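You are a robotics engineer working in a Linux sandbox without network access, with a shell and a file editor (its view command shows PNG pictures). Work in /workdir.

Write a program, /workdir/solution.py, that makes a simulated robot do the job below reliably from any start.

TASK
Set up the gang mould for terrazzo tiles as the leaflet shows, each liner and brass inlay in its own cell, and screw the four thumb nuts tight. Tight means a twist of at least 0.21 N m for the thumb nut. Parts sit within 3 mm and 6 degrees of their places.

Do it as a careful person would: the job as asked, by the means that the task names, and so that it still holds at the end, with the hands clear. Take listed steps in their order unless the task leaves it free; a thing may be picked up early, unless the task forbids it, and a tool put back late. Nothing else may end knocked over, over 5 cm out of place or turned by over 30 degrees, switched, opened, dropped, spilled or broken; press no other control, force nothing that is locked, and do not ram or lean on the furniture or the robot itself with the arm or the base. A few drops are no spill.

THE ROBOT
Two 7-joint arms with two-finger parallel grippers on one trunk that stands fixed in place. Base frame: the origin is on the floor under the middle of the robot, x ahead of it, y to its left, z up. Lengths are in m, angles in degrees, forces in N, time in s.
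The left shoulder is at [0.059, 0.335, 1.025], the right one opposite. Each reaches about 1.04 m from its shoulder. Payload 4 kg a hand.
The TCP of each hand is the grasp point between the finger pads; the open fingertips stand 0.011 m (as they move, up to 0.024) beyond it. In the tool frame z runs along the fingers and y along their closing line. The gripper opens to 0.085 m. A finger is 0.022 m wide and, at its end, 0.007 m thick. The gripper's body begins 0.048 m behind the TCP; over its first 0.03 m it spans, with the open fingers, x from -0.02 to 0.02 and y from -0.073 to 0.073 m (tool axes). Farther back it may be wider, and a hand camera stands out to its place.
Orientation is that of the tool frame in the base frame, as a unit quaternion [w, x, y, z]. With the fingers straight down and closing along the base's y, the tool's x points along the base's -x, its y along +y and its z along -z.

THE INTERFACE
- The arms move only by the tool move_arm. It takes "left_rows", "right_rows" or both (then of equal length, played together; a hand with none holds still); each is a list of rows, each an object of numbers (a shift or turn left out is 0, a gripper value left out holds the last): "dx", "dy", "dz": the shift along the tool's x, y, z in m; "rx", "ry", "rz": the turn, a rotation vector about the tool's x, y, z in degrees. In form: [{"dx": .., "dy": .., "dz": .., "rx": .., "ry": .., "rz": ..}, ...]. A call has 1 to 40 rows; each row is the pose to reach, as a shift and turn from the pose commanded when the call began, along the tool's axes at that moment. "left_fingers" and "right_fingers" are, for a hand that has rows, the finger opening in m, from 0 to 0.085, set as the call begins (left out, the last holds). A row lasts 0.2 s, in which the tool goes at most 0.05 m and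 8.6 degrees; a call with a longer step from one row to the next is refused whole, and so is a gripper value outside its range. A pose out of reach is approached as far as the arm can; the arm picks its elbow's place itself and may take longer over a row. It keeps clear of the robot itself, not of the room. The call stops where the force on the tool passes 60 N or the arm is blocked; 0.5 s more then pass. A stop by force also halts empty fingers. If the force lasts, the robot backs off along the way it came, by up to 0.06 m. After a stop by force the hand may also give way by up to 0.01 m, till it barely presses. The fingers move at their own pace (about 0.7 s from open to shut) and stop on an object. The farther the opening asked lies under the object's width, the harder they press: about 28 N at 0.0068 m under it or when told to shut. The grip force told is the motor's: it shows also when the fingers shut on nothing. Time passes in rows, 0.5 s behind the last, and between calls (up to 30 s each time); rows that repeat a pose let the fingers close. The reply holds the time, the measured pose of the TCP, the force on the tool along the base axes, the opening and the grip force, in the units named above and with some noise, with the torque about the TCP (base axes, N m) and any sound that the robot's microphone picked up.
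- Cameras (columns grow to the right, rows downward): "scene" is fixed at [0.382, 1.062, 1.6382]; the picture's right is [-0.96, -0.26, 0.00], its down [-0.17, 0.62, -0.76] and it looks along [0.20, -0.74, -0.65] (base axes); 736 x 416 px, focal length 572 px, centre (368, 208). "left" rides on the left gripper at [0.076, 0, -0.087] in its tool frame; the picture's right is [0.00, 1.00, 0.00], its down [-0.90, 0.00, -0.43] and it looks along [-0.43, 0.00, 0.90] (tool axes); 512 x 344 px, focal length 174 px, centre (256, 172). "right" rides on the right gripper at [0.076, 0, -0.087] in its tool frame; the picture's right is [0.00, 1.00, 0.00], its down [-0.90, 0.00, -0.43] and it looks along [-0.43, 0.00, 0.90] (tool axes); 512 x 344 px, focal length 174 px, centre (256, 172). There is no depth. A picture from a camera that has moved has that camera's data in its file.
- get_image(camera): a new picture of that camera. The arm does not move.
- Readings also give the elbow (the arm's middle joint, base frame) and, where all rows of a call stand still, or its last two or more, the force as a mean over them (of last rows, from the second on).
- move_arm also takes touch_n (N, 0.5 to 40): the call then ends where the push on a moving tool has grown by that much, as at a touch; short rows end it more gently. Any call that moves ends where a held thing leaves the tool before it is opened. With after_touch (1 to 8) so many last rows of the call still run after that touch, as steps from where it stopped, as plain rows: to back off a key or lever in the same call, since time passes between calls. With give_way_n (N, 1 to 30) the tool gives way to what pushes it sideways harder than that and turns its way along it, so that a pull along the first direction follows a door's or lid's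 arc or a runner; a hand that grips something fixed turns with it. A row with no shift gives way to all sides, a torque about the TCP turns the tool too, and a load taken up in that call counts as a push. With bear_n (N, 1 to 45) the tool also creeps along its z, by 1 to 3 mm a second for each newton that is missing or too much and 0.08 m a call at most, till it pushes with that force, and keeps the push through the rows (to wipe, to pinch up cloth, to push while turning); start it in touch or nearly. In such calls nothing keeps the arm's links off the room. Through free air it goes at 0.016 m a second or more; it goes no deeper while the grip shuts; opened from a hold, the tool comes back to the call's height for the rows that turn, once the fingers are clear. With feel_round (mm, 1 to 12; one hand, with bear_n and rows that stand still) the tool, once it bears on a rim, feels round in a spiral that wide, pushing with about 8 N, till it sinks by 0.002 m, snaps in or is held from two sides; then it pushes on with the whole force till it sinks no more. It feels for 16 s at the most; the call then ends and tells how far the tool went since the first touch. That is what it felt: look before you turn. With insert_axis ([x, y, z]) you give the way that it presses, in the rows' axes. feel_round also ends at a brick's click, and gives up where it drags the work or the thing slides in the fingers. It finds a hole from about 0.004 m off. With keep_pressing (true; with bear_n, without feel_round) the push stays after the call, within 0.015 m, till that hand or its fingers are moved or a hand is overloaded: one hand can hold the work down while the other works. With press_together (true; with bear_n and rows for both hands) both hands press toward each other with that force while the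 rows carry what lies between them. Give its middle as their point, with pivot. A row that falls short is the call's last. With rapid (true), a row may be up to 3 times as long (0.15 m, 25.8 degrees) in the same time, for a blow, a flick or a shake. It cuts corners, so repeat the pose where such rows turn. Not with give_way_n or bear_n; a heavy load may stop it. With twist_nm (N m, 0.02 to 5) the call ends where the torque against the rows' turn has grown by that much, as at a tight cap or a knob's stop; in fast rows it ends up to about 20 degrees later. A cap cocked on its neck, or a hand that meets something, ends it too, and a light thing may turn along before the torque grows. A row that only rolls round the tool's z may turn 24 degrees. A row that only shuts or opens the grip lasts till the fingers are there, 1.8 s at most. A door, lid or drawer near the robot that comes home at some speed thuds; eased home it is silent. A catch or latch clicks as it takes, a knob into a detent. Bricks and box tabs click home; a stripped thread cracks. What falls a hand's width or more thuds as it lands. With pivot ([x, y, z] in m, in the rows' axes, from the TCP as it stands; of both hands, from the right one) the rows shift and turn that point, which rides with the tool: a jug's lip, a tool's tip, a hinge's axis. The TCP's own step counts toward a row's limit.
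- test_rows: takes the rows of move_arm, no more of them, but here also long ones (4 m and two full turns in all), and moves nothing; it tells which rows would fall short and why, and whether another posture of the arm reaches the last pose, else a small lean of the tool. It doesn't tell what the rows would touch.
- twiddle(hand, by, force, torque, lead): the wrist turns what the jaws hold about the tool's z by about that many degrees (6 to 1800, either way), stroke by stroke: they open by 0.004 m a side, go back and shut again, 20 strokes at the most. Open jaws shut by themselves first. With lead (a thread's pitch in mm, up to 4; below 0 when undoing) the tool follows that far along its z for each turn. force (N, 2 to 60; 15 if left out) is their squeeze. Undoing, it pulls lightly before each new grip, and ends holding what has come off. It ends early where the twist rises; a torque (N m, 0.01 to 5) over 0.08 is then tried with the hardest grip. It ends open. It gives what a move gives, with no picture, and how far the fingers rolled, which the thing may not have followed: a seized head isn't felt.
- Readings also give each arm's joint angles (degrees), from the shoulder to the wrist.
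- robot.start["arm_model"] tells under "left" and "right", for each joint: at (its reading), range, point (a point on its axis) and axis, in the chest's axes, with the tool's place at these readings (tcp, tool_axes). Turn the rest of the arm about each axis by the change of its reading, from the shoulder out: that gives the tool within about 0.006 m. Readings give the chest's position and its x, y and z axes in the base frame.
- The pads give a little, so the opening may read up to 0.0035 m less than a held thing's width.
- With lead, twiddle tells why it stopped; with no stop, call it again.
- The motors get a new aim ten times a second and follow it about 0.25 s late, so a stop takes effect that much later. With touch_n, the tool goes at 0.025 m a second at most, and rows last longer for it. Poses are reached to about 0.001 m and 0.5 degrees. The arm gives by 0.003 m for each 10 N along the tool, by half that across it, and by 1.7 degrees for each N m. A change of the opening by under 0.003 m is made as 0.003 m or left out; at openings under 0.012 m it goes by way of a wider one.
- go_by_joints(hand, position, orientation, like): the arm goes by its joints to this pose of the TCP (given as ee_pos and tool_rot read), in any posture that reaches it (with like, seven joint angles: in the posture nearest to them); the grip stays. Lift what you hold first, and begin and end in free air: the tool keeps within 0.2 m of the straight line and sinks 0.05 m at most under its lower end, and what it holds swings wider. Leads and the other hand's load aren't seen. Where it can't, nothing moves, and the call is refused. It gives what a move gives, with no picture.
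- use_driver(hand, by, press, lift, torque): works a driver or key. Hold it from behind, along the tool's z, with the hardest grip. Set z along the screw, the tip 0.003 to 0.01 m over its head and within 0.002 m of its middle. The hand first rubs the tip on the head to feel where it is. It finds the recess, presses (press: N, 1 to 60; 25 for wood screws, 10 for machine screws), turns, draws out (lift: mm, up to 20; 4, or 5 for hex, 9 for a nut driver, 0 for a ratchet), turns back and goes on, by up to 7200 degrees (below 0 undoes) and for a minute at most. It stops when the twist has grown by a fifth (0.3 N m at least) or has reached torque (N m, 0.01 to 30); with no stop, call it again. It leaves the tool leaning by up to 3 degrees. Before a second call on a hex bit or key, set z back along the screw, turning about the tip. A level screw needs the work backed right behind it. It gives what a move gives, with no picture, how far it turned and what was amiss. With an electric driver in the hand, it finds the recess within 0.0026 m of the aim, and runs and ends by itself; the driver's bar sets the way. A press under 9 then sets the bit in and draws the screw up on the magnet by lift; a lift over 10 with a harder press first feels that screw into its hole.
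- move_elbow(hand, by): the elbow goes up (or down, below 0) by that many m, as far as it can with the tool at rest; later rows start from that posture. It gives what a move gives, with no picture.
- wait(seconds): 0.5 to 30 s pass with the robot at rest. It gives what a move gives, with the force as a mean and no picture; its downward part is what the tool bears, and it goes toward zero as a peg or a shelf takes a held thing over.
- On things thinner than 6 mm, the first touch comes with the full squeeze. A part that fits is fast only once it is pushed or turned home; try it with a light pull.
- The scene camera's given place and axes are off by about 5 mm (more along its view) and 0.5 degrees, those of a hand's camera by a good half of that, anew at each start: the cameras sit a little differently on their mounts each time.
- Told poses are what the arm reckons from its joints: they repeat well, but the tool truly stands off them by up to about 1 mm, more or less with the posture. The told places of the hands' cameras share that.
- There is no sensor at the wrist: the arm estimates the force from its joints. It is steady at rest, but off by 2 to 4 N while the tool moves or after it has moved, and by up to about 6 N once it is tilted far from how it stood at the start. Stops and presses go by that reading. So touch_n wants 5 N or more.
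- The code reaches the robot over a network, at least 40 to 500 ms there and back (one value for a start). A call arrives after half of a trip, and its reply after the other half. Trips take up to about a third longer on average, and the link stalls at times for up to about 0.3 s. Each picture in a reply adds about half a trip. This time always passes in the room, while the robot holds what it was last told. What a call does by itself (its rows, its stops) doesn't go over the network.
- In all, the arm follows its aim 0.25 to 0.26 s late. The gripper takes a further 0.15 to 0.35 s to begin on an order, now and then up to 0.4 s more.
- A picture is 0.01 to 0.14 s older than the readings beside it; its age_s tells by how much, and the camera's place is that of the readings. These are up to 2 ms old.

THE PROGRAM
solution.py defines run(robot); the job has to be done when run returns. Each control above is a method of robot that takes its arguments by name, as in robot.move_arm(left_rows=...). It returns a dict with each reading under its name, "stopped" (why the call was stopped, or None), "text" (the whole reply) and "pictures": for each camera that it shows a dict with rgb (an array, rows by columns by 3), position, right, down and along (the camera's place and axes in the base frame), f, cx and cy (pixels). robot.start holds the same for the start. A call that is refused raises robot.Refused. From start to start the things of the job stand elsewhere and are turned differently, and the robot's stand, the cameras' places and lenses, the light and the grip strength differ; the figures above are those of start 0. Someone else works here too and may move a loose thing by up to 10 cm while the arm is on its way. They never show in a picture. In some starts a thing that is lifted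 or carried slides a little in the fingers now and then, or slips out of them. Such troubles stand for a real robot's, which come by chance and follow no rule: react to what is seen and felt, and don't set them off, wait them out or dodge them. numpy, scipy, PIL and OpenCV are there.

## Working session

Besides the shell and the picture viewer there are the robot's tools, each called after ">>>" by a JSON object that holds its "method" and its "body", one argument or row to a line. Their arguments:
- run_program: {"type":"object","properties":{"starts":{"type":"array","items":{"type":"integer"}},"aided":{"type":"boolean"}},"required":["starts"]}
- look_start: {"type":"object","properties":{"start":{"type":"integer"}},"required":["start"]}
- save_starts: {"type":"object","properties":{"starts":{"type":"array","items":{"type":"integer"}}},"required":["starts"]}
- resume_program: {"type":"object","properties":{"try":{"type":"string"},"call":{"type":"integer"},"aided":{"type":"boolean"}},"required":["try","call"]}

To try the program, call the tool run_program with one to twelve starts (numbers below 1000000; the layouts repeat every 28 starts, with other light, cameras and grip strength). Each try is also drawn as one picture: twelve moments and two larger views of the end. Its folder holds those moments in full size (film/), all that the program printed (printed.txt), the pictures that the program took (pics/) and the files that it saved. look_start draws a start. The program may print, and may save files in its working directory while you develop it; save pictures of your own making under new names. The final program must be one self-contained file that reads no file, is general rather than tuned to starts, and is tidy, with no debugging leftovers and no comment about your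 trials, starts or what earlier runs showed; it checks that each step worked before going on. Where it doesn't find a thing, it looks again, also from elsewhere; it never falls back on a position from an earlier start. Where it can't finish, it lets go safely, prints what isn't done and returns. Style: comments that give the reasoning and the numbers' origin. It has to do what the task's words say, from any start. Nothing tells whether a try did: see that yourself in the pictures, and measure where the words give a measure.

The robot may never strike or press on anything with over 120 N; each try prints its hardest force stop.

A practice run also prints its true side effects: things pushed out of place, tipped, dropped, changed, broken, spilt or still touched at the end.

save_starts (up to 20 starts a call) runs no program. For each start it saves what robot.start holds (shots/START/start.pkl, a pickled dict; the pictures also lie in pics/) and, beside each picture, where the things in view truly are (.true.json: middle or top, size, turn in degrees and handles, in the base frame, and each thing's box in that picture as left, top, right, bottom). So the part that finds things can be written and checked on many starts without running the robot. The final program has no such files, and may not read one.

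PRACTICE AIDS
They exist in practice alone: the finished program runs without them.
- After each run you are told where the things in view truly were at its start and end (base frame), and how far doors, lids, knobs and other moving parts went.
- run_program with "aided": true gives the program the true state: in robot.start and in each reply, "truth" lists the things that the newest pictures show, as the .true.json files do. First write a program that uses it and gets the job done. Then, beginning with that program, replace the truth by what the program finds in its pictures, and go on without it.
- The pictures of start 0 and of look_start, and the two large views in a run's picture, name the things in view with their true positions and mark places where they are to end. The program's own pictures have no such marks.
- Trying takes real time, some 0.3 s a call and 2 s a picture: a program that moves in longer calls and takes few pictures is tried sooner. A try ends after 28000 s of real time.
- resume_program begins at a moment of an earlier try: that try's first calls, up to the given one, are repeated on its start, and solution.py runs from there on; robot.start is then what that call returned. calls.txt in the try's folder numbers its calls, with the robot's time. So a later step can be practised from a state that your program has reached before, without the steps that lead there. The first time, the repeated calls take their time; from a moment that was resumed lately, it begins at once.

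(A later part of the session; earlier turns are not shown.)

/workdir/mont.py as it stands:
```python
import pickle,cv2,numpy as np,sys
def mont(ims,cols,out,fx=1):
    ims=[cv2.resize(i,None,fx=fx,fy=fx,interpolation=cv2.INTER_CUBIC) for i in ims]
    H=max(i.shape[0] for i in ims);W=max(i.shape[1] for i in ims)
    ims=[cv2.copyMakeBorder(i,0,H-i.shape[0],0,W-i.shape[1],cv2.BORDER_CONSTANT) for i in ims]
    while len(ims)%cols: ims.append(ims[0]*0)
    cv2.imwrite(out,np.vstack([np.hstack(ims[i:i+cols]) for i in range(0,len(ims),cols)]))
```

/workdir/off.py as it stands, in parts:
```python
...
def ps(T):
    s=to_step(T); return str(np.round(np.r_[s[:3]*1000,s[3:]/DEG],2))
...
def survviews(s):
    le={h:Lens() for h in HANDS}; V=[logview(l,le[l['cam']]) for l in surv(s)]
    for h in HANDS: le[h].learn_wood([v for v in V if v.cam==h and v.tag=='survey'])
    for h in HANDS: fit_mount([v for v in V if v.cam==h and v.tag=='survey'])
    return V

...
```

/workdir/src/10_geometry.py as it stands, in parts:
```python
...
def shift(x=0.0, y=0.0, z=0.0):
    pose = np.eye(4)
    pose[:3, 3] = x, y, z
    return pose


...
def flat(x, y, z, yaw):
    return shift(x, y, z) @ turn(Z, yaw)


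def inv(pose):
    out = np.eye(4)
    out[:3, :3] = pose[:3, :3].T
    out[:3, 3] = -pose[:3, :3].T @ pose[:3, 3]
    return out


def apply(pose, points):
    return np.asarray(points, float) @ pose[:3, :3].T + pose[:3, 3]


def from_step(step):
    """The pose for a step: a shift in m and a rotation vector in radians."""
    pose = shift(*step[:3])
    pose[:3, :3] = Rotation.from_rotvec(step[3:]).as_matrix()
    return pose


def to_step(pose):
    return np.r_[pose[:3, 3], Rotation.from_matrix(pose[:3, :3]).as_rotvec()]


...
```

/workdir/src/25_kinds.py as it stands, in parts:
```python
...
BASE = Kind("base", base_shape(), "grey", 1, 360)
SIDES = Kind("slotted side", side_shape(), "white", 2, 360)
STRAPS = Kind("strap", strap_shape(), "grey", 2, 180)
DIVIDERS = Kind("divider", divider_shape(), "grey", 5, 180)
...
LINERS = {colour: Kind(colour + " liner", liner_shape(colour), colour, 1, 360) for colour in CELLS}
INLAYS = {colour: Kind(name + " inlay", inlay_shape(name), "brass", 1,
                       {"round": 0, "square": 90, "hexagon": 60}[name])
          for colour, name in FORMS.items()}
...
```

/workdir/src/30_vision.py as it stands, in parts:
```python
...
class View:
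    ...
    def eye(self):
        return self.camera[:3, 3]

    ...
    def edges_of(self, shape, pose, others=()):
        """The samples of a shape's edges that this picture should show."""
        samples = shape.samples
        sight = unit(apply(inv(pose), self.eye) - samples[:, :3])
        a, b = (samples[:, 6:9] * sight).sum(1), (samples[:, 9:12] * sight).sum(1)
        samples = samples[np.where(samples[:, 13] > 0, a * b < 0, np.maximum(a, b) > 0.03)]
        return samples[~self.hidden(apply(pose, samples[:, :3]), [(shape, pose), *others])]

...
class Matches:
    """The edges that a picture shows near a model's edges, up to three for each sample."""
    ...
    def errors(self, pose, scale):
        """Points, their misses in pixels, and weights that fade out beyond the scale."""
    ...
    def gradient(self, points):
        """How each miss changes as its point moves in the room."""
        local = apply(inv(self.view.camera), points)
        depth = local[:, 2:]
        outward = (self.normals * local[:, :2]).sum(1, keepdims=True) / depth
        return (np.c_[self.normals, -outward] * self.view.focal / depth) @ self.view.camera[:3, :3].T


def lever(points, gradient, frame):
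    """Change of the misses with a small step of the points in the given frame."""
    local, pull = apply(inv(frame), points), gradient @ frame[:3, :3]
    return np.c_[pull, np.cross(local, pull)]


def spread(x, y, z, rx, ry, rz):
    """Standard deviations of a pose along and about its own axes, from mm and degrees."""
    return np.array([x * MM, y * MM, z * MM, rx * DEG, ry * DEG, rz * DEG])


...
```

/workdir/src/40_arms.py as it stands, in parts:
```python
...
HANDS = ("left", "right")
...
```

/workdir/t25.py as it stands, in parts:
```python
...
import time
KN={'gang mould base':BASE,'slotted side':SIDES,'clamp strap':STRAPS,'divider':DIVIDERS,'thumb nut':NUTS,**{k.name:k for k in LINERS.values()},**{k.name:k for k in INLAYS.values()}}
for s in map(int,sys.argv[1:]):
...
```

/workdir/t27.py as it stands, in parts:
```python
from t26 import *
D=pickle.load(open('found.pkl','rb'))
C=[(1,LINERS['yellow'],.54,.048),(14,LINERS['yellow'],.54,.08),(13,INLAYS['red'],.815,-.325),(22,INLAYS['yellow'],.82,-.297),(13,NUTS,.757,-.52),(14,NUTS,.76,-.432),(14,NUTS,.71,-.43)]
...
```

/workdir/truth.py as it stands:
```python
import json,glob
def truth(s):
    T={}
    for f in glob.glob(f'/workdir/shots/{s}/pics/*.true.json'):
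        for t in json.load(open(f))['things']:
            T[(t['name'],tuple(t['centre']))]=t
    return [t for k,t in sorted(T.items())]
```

View /workdir/v/a.png

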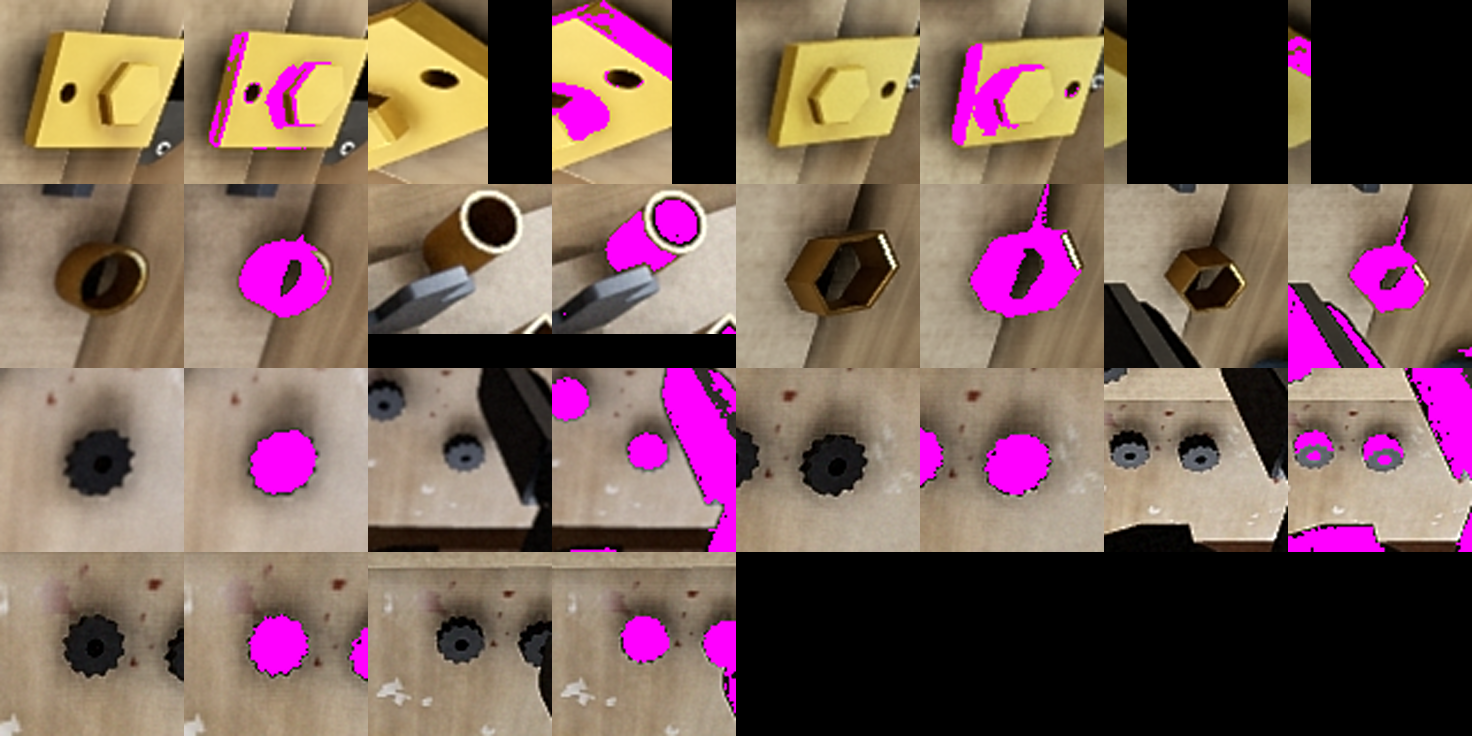

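```bash
cd /workdir && cat > t28.py <<'E'
from off import *
from truth import truth
KN={'gang mould base':BASE,'slotted side':SIDES,'clamp strap':STRAPS,'divider':DIVIDERS,**{k.name:k for k in LINERS.values()},**{k.name:k for k in INLAYS.values()}}
D=pickle.load(open('found.pkl','rb'))
for s in D:
    V=survviews(s); T=truth(s); out=[]
    things=[(KN[t['name']],flat(*t['centre'],t['yaw'])@shift(*-KN[t['name']].middle)) for t in T if not t['tilt']]
    for h in HANDS:
        vs=[v for v in V if v.cam==h and v.tag=='survey']; lens=vs[0].lens; m0=lens.mount.copy()
        # mount fitted to the true places
        prior=spread(3,3,3,.4,.4,.4)**-2.
        for reach in (4,3,2,2):
            M=[]
            for k,p in things:
                oth=[(a.shape,q) for a,q in things if q is not p and np.linalg.norm(q[:3,3]-p[:3,3])<.15]
                for v in vs:
                    if np.linalg.norm(v.eye[:2]-p[:2,3])<.2:
                        sm=v.edges_of(k.shape,p,oth)
                        if len(sm): M.append((Matches(v,sm,p,reach),p))
            for scale in np.array([.6,.45,.3])*reach:
                N=np.diag(prior); pull=-prior*to_step(lens.mount)
                for m,p in M:
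                    pts,miss,w=m.errors(p,scale); r=-lever(pts,m.gradient(pts),m.view.camera); N=N+r.T@(r*w[:,None]); pull=pull-r.T@(miss*w)
                lens.mount=lens.mount@from_step(np.linalg.solve(N,pull))
        d=inv(m0)@lens.mount
        print(s,h[0],'pad',ps(m0),'true-pad',ps(d),'at120',(apply(d,[0,.02,.12])-[0,.02,.12]).round(4)*1000,'at210',(apply(d,[0,-.05,.21])-[0,-.05,.21]).round(4)*1000,'f',round(vs[0].focal),flush=True)
E
time python3 t28.py
```

```text
0 l pad [-1.02 -2.71  2.81  0.22  0.05  0.11] true-pad [-1.44  0.24  0.97 -0.14  0.21 -0.16] at120 [-0.9  0.5  0.9] at210 [-0.8  0.8  1.1] f 174
0 r pad [-0.45  1.94  1.38  0.13 -0.14  0.13] true-pad [ 1.1   1.83 -0.08  0.15 -0.19 -0.02] at120 [ 0.7  1.5 -0. ] at210 [ 0.4  1.3 -0.2] f 174
1 l pad [-1.68  1.3  -1.17  0.1  -0.07 -0.06] true-pad [ 0.11 -0.    0.54 -0.16  0.15  0.06] at120 [0.4 0.3 0.5] at210 [0.7 0.6 0.7] f 174
1 r pad [ 0.95  0.35 -1.52  0.12  0.03  0.07] true-pad [ 1.2   0.01 -0.61 -0.33 -0.15 -0.09] at120 [ 0.9  0.7 -0.7] at210 [ 0.6  1.2 -0.3] f 174
2 l pad [ 1.77 -0.05  2.56 -0.06  0.04 -0.04] true-pad [ 0.63  0.05  0.93 -0.28 -0.02  0.06] at120 [0.6 0.6 0.8] at210 [0.6 1.1 1.2] f 174
2 r pad [-0.57 -0.4  -0.    0.1  -0.01  0.16] true-pad [ 1.81  0.82 -0.02 -0.21 -0.5  -0.36] at120 [ 0.9  1.3 -0.1] at210 [-0.3  1.6  0.2] f 174
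3 l pad [ 0.64  0.11 -1.84  0.15 -0.22 -0.08] true-pad [-0.66  0.25  0.3  -0.06  0.03 -0.02] at120 [-0.6  0.4  0.3] at210 [-0.6  0.5  0.4] f 174
3 r pad [-0.57  1.5  -2.2   0.33  0.15 -0.17] true-pad [ 1.02  1.57  0.29 -0.13 -0.1  -0.01] at120 [0.8 1.8 0.2] at210 [0.7 2.  0.4] f 174
7 l pad [-0.88  0.55  2.52  0.21 -0.09  0.04] true-pad [-1.14  1.07  0.99  0.05  0.1   0.12] at120 [-1.  1.  1.] at210 [-0.7  0.9  0.9] f 174
7 r pad [-0.57  1.88 -6.12  0.31  0.73  1.03] true-pad [ 3.16 -1.3  -2.05 -0.06 -1.01 -1.26] at120 [ 1.5 -1.2 -2.1] at210 [-1.6 -1.  -2. ] f 174
8 l pad [ 1.33  1.9   2.72  0.17 -0.06 -0.14] true-pad [-0.89  0.51 -0.02 -0.17  0.09  0.03] at120 [-0.7  0.9 -0.1] at210 [-0.6  1.1  0.1] f 174
8 r pad [ 0.57 -0.26 -2.95  0.17 -0.06  0.09] true-pad [ 2.24  2.   -0.93  0.24 -0.16 -0.01] at120 [ 1.9  1.5 -0.8] at210 [ 1.7  1.1 -1.1] f 174
11 l pad [ 2.61  2.61 -3.47  0.02  0.12 -0.21] true-pad [-0.1   0.45  1.04 -0.04  0.03  0.02] at120 [-0.   0.5  1. ] at210 [0.  0.6 1.1] f 174
11 r pad [ 1.97 -0.63  4.75  0.18 -0.1  -0.06] true-pad [-0.95  1.12  0.87  0.08  0.1  -0.14] at120 [-0.7  1.   0.9] at210 [-0.7  0.8  0.8] f 174
13 l pad [ 1.75  2.79  0.45 -0.02  0.25 -0.21] true-pad [-1.69  1.67  1.72 -0.12 -0.24  0.39] at120 [-2.3  1.9  1.7] at210 [-2.2  2.1  1.8] f 174
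13 r pad [ 1.23 -0.53 -2.38  0.39 -0.54 -0.08] true-pad [-5.44 -4.5   0.24 -0.79  1.33  0.25] at120 [-2.7 -2.8 -0.1] at210 [-0.3 -1.6  0.8] f 174
14 l pad [-2.04 -0.37  3.07  0.13  0.12 -0.  ] true-pad [-0.84 -0.17  0.34  0.01  0.37 -0.3 ] at120 [ 0.  -0.2  0.3] at210 [ 0.2 -0.2  0.3] f 174
14 r pad [-0.95  0.86  1.78  0.36 -0.42  0.03] true-pad [-0.14 -1.09 -3.37 -0.48  0.19  0.11] at120 [ 0.2 -0.1 -3.5] at210 [ 0.7  0.7 -3. ] f 174
19 l pad [-0.86  0.61 -1.51  0.08 -0.09  0.06] true-pad [-0.68 -0.95 -0.32 -0.18  0.01  0.22] at120 [-0.7 -0.6 -0.4] at210 [-0.5 -0.3 -0.2] f 174
19 r pad [-0.42 -2.6   2.11  0.14 -0.1   0.11] true-pad [ 1.84 -0.84 -0.93 -0.19 -0.56 -0.12] at120 [ 0.7 -0.4 -1. ] at210 [-0.3 -0.1 -0.8] f 174
22 l pad [-2.92 -1.57  2.52  0.27  0.05 -0.16] true-pad [-0.61  1.32  0.67  0.09  0.17 -0.11] at120 [-0.2  1.1  0.7] at210 [-0.1  1.   0.6] f 174
22 r pad [ 1.66  0.82  3.98  0.09 -0.14  0.11] true-pad [ 0.71  0.02 -0.83 -0.35 -0.36 -0.04] at120 [-0.   0.7 -1. ] at210 [-0.7  1.3 -0.5] f 174
24 l pad [-1.28 -1.07  2.61  0.1   0.06  0.21] true-pad [-0.75 -0.57  0.36  0.01 -0.13  0.2 ] at120 [-1.1 -0.6  0.4] at210 [-1.  -0.6  0.4] f 174
24 r pad [-1.08  0.82 -1.18  0.17 -0.18  0.15] true-pad [ 4.42  2.08 -2.2  -0.15 -0.73 -0.31] at120 [ 3.   2.4 -2.3] at210 [ 1.5  2.6 -2.1] f 174
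real	0m7.330s
user	0m7.287s
sys	0m0.142s
```

```bash
cd /workdir; ls; wc -l src/*.py; cat src/10_geometry.py src/20_models.py src/25_kinds.py
```

```text
brief.sh
dev
found.pkl
geo.py
m0.pkl
m0l.pkl
mk.sh
mont.py
o1.txt
o2.txt
off.py
pad.pkl
pics
runs
shots
solution.py
src
start0
t1.py
t10.py
t11.py
t12.py
t13.py
t14.py
t15.py
t16.py
t17.py
t18.py
t19.py
t2.py
t20.py
t21.py
t22.py
t23.py
t24.py
t25.py
t26.py
t27.py
t28.py
t3.py
t4.py
t5.py
t6.py
t7.py
t8.py
t9.py
truth.py
v
  178 src/10_geometry.py
  131 src/20_models.py
   34 src/25_kinds.py
  255 src/30_vision.py
  190 src/35_find.py
  182 src/40_arms.py
  258 src/50_plan.py
   56 src/55_seats.py
   68 src/60_bench.py
  232 src/70_job.py
 1584 total
import functools
import itertools

import cv2
import numpy as np
from scipy.spatial import ConvexHull
from scipy.spatial.transform import Rotation

MM = 0.001
DEG = np.pi / 180
X, Y, Z = np.eye(3)


# ---------------------------------------------------------------------------
# Poses (4 x 4 matrices)
# ---------------------------------------------------------------------------

def shift(x=0.0, y=0.0, z=0.0):
    pose = np.eye(4)
    pose[:3, 3] = x, y, z
    return pose


def turn(axis, degrees):
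    pose = np.eye(4)
    pose[:3, :3] = Rotation.from_rotvec(np.asarray(axis, float) * degrees * DEG).as_matrix()
    return pose


def flat(x, y, z, yaw):
    return shift(x, y, z) @ turn(Z, yaw)


def inv(pose):
    out = np.eye(4)
    out[:3, :3] = pose[:3, :3].T
    out[:3, 3] = -pose[:3, :3].T @ pose[:3, 3]
    return out


def apply(pose, points):
    return np.asarray(points, float) @ pose[:3, :3].T + pose[:3, 3]


def from_step(step):
    """The pose for a step: a shift in m and a rotation vector in radians."""
    pose = shift(*step[:3])
    pose[:3, :3] = Rotation.from_rotvec(step[3:]).as_matrix()
    return pose


def to_step(pose):
    return np.r_[pose[:3, 3], Rotation.from_matrix(pose[:3, :3]).as_rotvec()]


def apart(a, b):
    """Distance in m and angle in degrees between two poses."""
    step = to_step(inv(a) @ b)
    return np.linalg.norm(step[:3]), np.linalg.norm(step[3:]) / DEG


def yaw_of(pose):
    return np.arctan2(pose[1, 0] - pose[0, 1], pose[0, 0] + pose[1, 1]) / DEG


def tilt_of(pose):
    return np.arccos(np.clip(pose[2, 2], -1, 1)) / DEG


def levelled(pose):
    return flat(*pose[:3, 3], yaw_of(pose))


def raised(pose, height):
    return shift(z=height) @ pose


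def wrap(degrees, period=360.0):
    return (degrees + period / 2) % period - period / 2


def unit(v):
    return v / np.maximum(np.linalg.norm(v, axis=-1, keepdims=True), 1e-12)


# ---------------------------------------------------------------------------
# Shapes: convex solids (what blocks a view or a finger) and edges (what a
# picture shows)
# ---------------------------------------------------------------------------

class Solid:
    """The convex hull of some points."""

    def __init__(self, corners):
        self.corners = np.asarray(corners, float)
        planes = ConvexHull(self.corners).equations
        planes = planes[np.unique(planes.round(6) + 0.0, axis=0, return_index=True)[1]]
        self.normals, self.offsets = planes[:, :3], planes[:, 3]
        self.middle = (self.corners.min(0) + self.corners.max(0)) / 2
        self.radius = np.linalg.norm(self.corners - self.middle, axis=1).max()

    def gap(self, points):
        """How far the points are outside (below zero: inside)."""
        return (points @ self.normals.T + self.offsets).max(-1)

    def hides(self, eye, points, grow):
        """Which sight lines from the eye to the points pass through the solid."""
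        start = self.normals @ eye + self.offsets - grow
        slope = (points - eye) @ self.normals.T
        at = -start / np.where(np.abs(slope) < 1e-12, 1e-12, slope)
        enters = np.where(slope < 0, at, 0.0).max(1)
        leaves = np.where(slope >= 0, at, 1.0).min(1)
        return enters < np.minimum(leaves, 1.0)


def rectangle(length, width, x=0.0, y=0.0):
    return np.array([(-1, -1), (1, -1), (1, 1), (-1, 1)]) * (length / 2, width / 2) + (x, y)


def polygon(radius, corners=24, x=0.0, y=0.0, first=0.0):
    a = first * DEG + np.arange(corners) * 2 * np.pi / corners
    return radius * np.c_[np.cos(a), np.sin(a)] + (x, y)


def prism(outline, low, high):
    return [(x, y, z) for x, y in outline for z in (low, high)]


class Shape:
    """A part's model. It is described in mm and kept in m."""

    SPACING = 1.5  # mm between edge samples: about two pixels from close by

    def __init__(self):
        self.solids, self.middles, self.radii = [], np.zeros((0, 3)), np.zeros(0)
        # per sample: point, direction, the normals of the two faces that meet
        # there, the length that it stands for, and 1 if it shows only as a contour
        self.samples = np.zeros((0, 14))

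    def edge(self, a, b, face_a, face_b, contour=False):
        a, b = np.asarray(a, float), np.asarray(b, float)
        length = np.linalg.norm(b - a)
        count = max(1, int(round(length / self.SPACING)))
        points = a + np.outer((np.arange(count) + 0.5) / count, b - a)
        rest = np.r_[unit(b - a), face_a, face_b, length / count * MM, contour]
        self.samples = np.r_[self.samples, np.c_[points * MM, np.tile(rest, (count, 1))]]

    def rim(self, outline, z, face=Z, inward=False):
        """The edge where walls along an anticlockwise outline meet a level face."""
        for a, b in zip(outline, np.roll(outline, -1, 0)):
            wall = unit(np.array([b[1] - a[1], a[0] - b[0], 0.0]))
            self.edge((*a, z), (*b, z), face, -wall if inward else wall)
        return self

    def walls(self, outline, low, high, smooth=False):
        """The upright edges of a prism; those of a round one show only as its contour."""
        sides = np.roll(outline, -1, 0) - outline
        normals = unit(np.c_[sides[:, 1], -sides[:, 0], np.zeros(len(sides))])
        for i, corner in enumerate(outline):
            self.edge((*corner, low), (*corner, high), normals[i - 1], normals[i], smooth)
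        return self

    def solid(self, outline, low, high):
        return self.lump(prism(outline, low, high))

    def lump(self, corners):
        """A convex solid of which only the room that it takes matters."""
        solid = Solid(np.asarray(corners, float) * MM)
        self.solids.append(solid)
        self.middles, self.radii = np.r_[self.middles, [solid.middle]], np.r_[self.radii, solid.radius]
        return self

    def block(self, outline, low, high, smooth=False):
        self.rim(outline, high).rim(outline, low, -Z).walls(outline, low, high, smooth)
        return self.solid(outline, low, high)

    def hole(self, diameter, x, y, z):
        return self.rim(polygon(diameter / 2, 16, x, y), z, inward=True)


# ---------------------------------------------------------------------------
# The hand
# ---------------------------------------------------------------------------

CAMERA = shift(0.076, 0.0, -0.087) @ turn(Y, -25.45) @ turn(Z, 90)   # in the tool frame
PAD = (22, 37.5)   # mm: width and length of a finger's pad


def tip_ahead(opening):
    """How far the fingertips stand beyond the TCP: they swing on 57.5 mm links."""
    sideways = 0.037 - (0.0854 - opening) / 2
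    return 0.011 + np.sqrt(0.0575 ** 2 - sideways ** 2) - 0.044


@functools.cache
def hand_at(opening):
    """The gripper and its camera in the tool frame, at an opening in whole mm."""
    tip, half = tip_ahead(opening * MM) / MM, opening / 2
    hand = Shape().lump(prism(rectangle(40, 76), -80, -52))
    for s in (-1, 1):
        hand.lump(prism(rectangle(22, 7, 0, s * (half + 3.5)), tip - PAD[1], tip))
        back = [(x, y, tip - z) for x in (-11, 11) for y, z in ((3, 13), (7.5, 13))]
        back += [(x, y, tip - z) for x in (-14, 14) for y, z in ((3, 38), (21, 34), (32, 50), (3, 52))]
        link = [(x, y, tip - z) for x in (-19.5, 19.5) for y, z in ((1, 44), (32, 48))]
        link += [(x, y - half, z) for x in (-19.5, 19.5)
                 for y, z in ((7, -78), (max(68, half + 32), -85))]
        for corners in (back, link):
            hand.lump([(x, s * (half + y), z) for x, y, z in corners])
    hand.in_view = list(hand.solids)
    hand.lump(prism(polygon(39, 12), -300, -82))
    return hand.lump(prism(rectangle(72, 46, 70, 0), -130, -76))


def hand_shape(opening):
    return hand_at(int(round(opening / MM)))


def pad_edges(opening):
    """The edges of the two pads that the hand's camera sees, as measured in its pictures."""
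    pads, tip, half = Shape(), tip_ahead(opening) / MM, opening / 2 / MM
    for s in (-1, 1):
        for a, b in (((11, 2, -3.1), (11, 6.5, -3.1)), ((11, 2, -37.5), (11, 6.5, -37.5)),
                     ((11, 7.2, -3), (11, 7.2, -36)), ((11, 1.8, -4), (11, 1.8, -35)),
                     ((8, 0.7, 0.55), (-8, 0.7, 0.55)), ((-11.3, 0.7, -5), (-11.3, 0.7, -34))):
            pads.edge(*[(x, s * (half + y), tip + z) for x, y, z in (a, b)], X, X)
    return pads.samples


# ---------------------------------------------------------------------------
# The parts. Sizes (mm) are measured in close pictures; every part's frame lies
# in the middle of its foot, with z up.
# ---------------------------------------------------------------------------

PLATE, SIDE, STRAP, LINER, BOSS, INLAY, NUT = 11, 28, 8, 9, 15, 19, 14   # heights
STUD_TOP, PIN_TOP = 55, 36.5
STUDS = [(x, y) for y in (-50, 50) for x in (-87, 87)]
PITCH = 58              # from cell to cell
PIN_Y, BOSS_Y = 24, -8
BAR = (256, 30.2)       # outline of the sides and the straps
HOLE = 8.5              # diameter of all holes
HUB = 4                 # a nut's teeth begin this far above its foot
CELLS = {"red": -1.5, "blue": -0.5, "green": 0.5, "yellow": 1.5}   # leaflet, pins away
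FORMS = {"red": "round", "blue": "square", "yellow": "hexagon"}
BOSSES = {"red": 28.1, "blue": 24.6, "yellow": 26.7}   # widths across the flats


def form(name, width, y=0.0):
    """The outline of a boss or an inlay, by its width across the flats."""
    corners, first = {"round": (24, 0), "square": (4, 45), "hexagon": (6, 30)}[name]
    return polygon(width / 2 / np.cos(np.pi / corners), corners, 0, y, first)


def base_shape():
    shape = Shape().block(rectangle(279.4, 149.4), 0, PLATE)
    for x, y in STUDS:
        shape.block(polygon(3.7, 12, x, y), PLATE, STUD_TOP, smooth=True)
    for cell in CELLS.values():
        shape.block(polygon(4, 12, cell * PITCH, PIN_Y), PLATE, PIN_TOP, smooth=True)
    return shape


def side_shape():
    """The slots face +y."""
    corners, face, floor = rectangle(*BAR), BAR[1] / 2, 9.5
    slots = [(slot * PITCH + x, y) for slot in (2, 1, 0, -1, -2)
             for x, y in ((4.3, face), (4.3, floor), (-4.3, floor), (-4.3, face))]
    outline = np.r_[corners[:3], slots, corners[3:]]
    shape = Shape().rim(outline, SIDE).rim(outline, 0, -Z).walls(outline, 0, SIDE)
    shape.solid(rectangle(BAR[0], face + floor, 0, (floor - face) / 2), 0, SIDE)
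    for low, high in ((-128, -120.3), (-111.7, -62.3), (-53.7, -4.3)):
        for s in (-1, 1):
            shape.solid(rectangle(high - low, BAR[1], s * (low + high) / 2), 0, SIDE)
    for x, _ in STUDS[:2]:
        shape.hole(HOLE, x, 0, SIDE)
    return shape


def strap_shape():
    shape = Shape().block(rectangle(*BAR), 0, STRAP)
    for x, _ in STUDS[:2]:
        shape.hole(HOLE, x, 0, STRAP)
    return shape


def liner_shape(colour):
    shape = Shape().block(rectangle(48.2, 68.2), 0, LINER).hole(HOLE, 0, PIN_Y, LINER)
    if colour in FORMS:
        return shape.block(form(FORMS[colour], BOSSES[colour], BOSS_Y), LINER, BOSS, colour == "red")
    for rib in range(6):
        shape.block(rectangle(44, 3.6, 0, rib * 8.1 - 29.5), LINER, 11)
    return shape


def inlay_shape(name):
    outer = {"round": 33.3, "square": 30.4, "hexagon": 32.3}[name]
    shape = Shape().block(form(name, outer), 0, INLAY, name == "round")
    return shape.rim(form(name, outer - 4), INLAY, inward=True)


def divider_shape():
    return Shape().block(rectangle(78.8, 7.7), 0, 27.4).block(rectangle(33, 7.7), 27.4, 41)


def nut_shape():
    """A star of twelve teeth on a low hub."""
    teeth, gaps = polygon(15.4, 12), polygon(13.1, 12, first=15)
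    star = np.stack([teeth, gaps], 1).reshape(-1, 2)
    shape = Shape().rim(star, NUT).rim(star, HUB, -Z).hole(HOLE, 0, 0, NUT)
    return shape.solid(gaps, 0, NUT)


class Kind:
    """A sort of part: its model, colour and count, and the turn that leaves it looking the same."""

    def __init__(self, name, shape, colour, count, period):
        self.name, self.shape, self.colour, self.count, self.period = name, shape, colour, count, period
        self.corners = np.concatenate([solid.corners for solid in shape.solids])
        # Points scattered through the body: each must show the part's colour.
        scatter = np.random.default_rng(0).uniform(self.corners.min(0), self.corners.max(0), (900, 3))
        inside = np.min([solid.gap(scatter) for solid in shape.solids], 0) < -1.0 * MM
        self.body = scatter[inside][:40]
        self.size = np.ptp(self.corners, axis=0)
        self.middle = self.size * (0, 0, 0.5)
        self.rivals = [self]   # the kinds that only a close look tells from this one


BASE = Kind("base", base_shape(), "grey", 1, 360)
SIDES = Kind("slotted side", side_shape(), "white", 2, 360)
STRAPS = Kind("strap", strap_shape(), "grey", 2, 180)
DIVIDERS = Kind("divider", divider_shape(), "grey", 5, 180)
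NUTS = Kind("thumb nut", nut_shape(), "dark", 4, 30)
LINERS = {colour: Kind(colour + " liner", liner_shape(colour), colour, 1, 360) for colour in CELLS}
INLAYS = {colour: Kind(name + " inlay", inlay_shape(name), "brass", 1,
                       {"round": 0, "square": 90, "hexagon": 60}[name])
          for colour, name in FORMS.items()}
for inlay in INLAYS.values():
    inlay.rivals = list(INLAYS.values())

# The boards on which the parts are laid out; the rack has two battens.
TRAY = Kind("board", Shape().block(rectangle(280, 240), 0, 9), "wood", 1, 180)
LINER_TRAY = Kind("liner board", Shape().block(rectangle(100, 310), 0, 9), "wood", 1, 180)
RACK = Kind("rack", Shape().block(rectangle(280, 240), 0, 9).block(rectangle(11, 228, -52), 9, 17)
            .block(rectangle(11, 228, 52), 9, 17), "wood", 1, 180)
```

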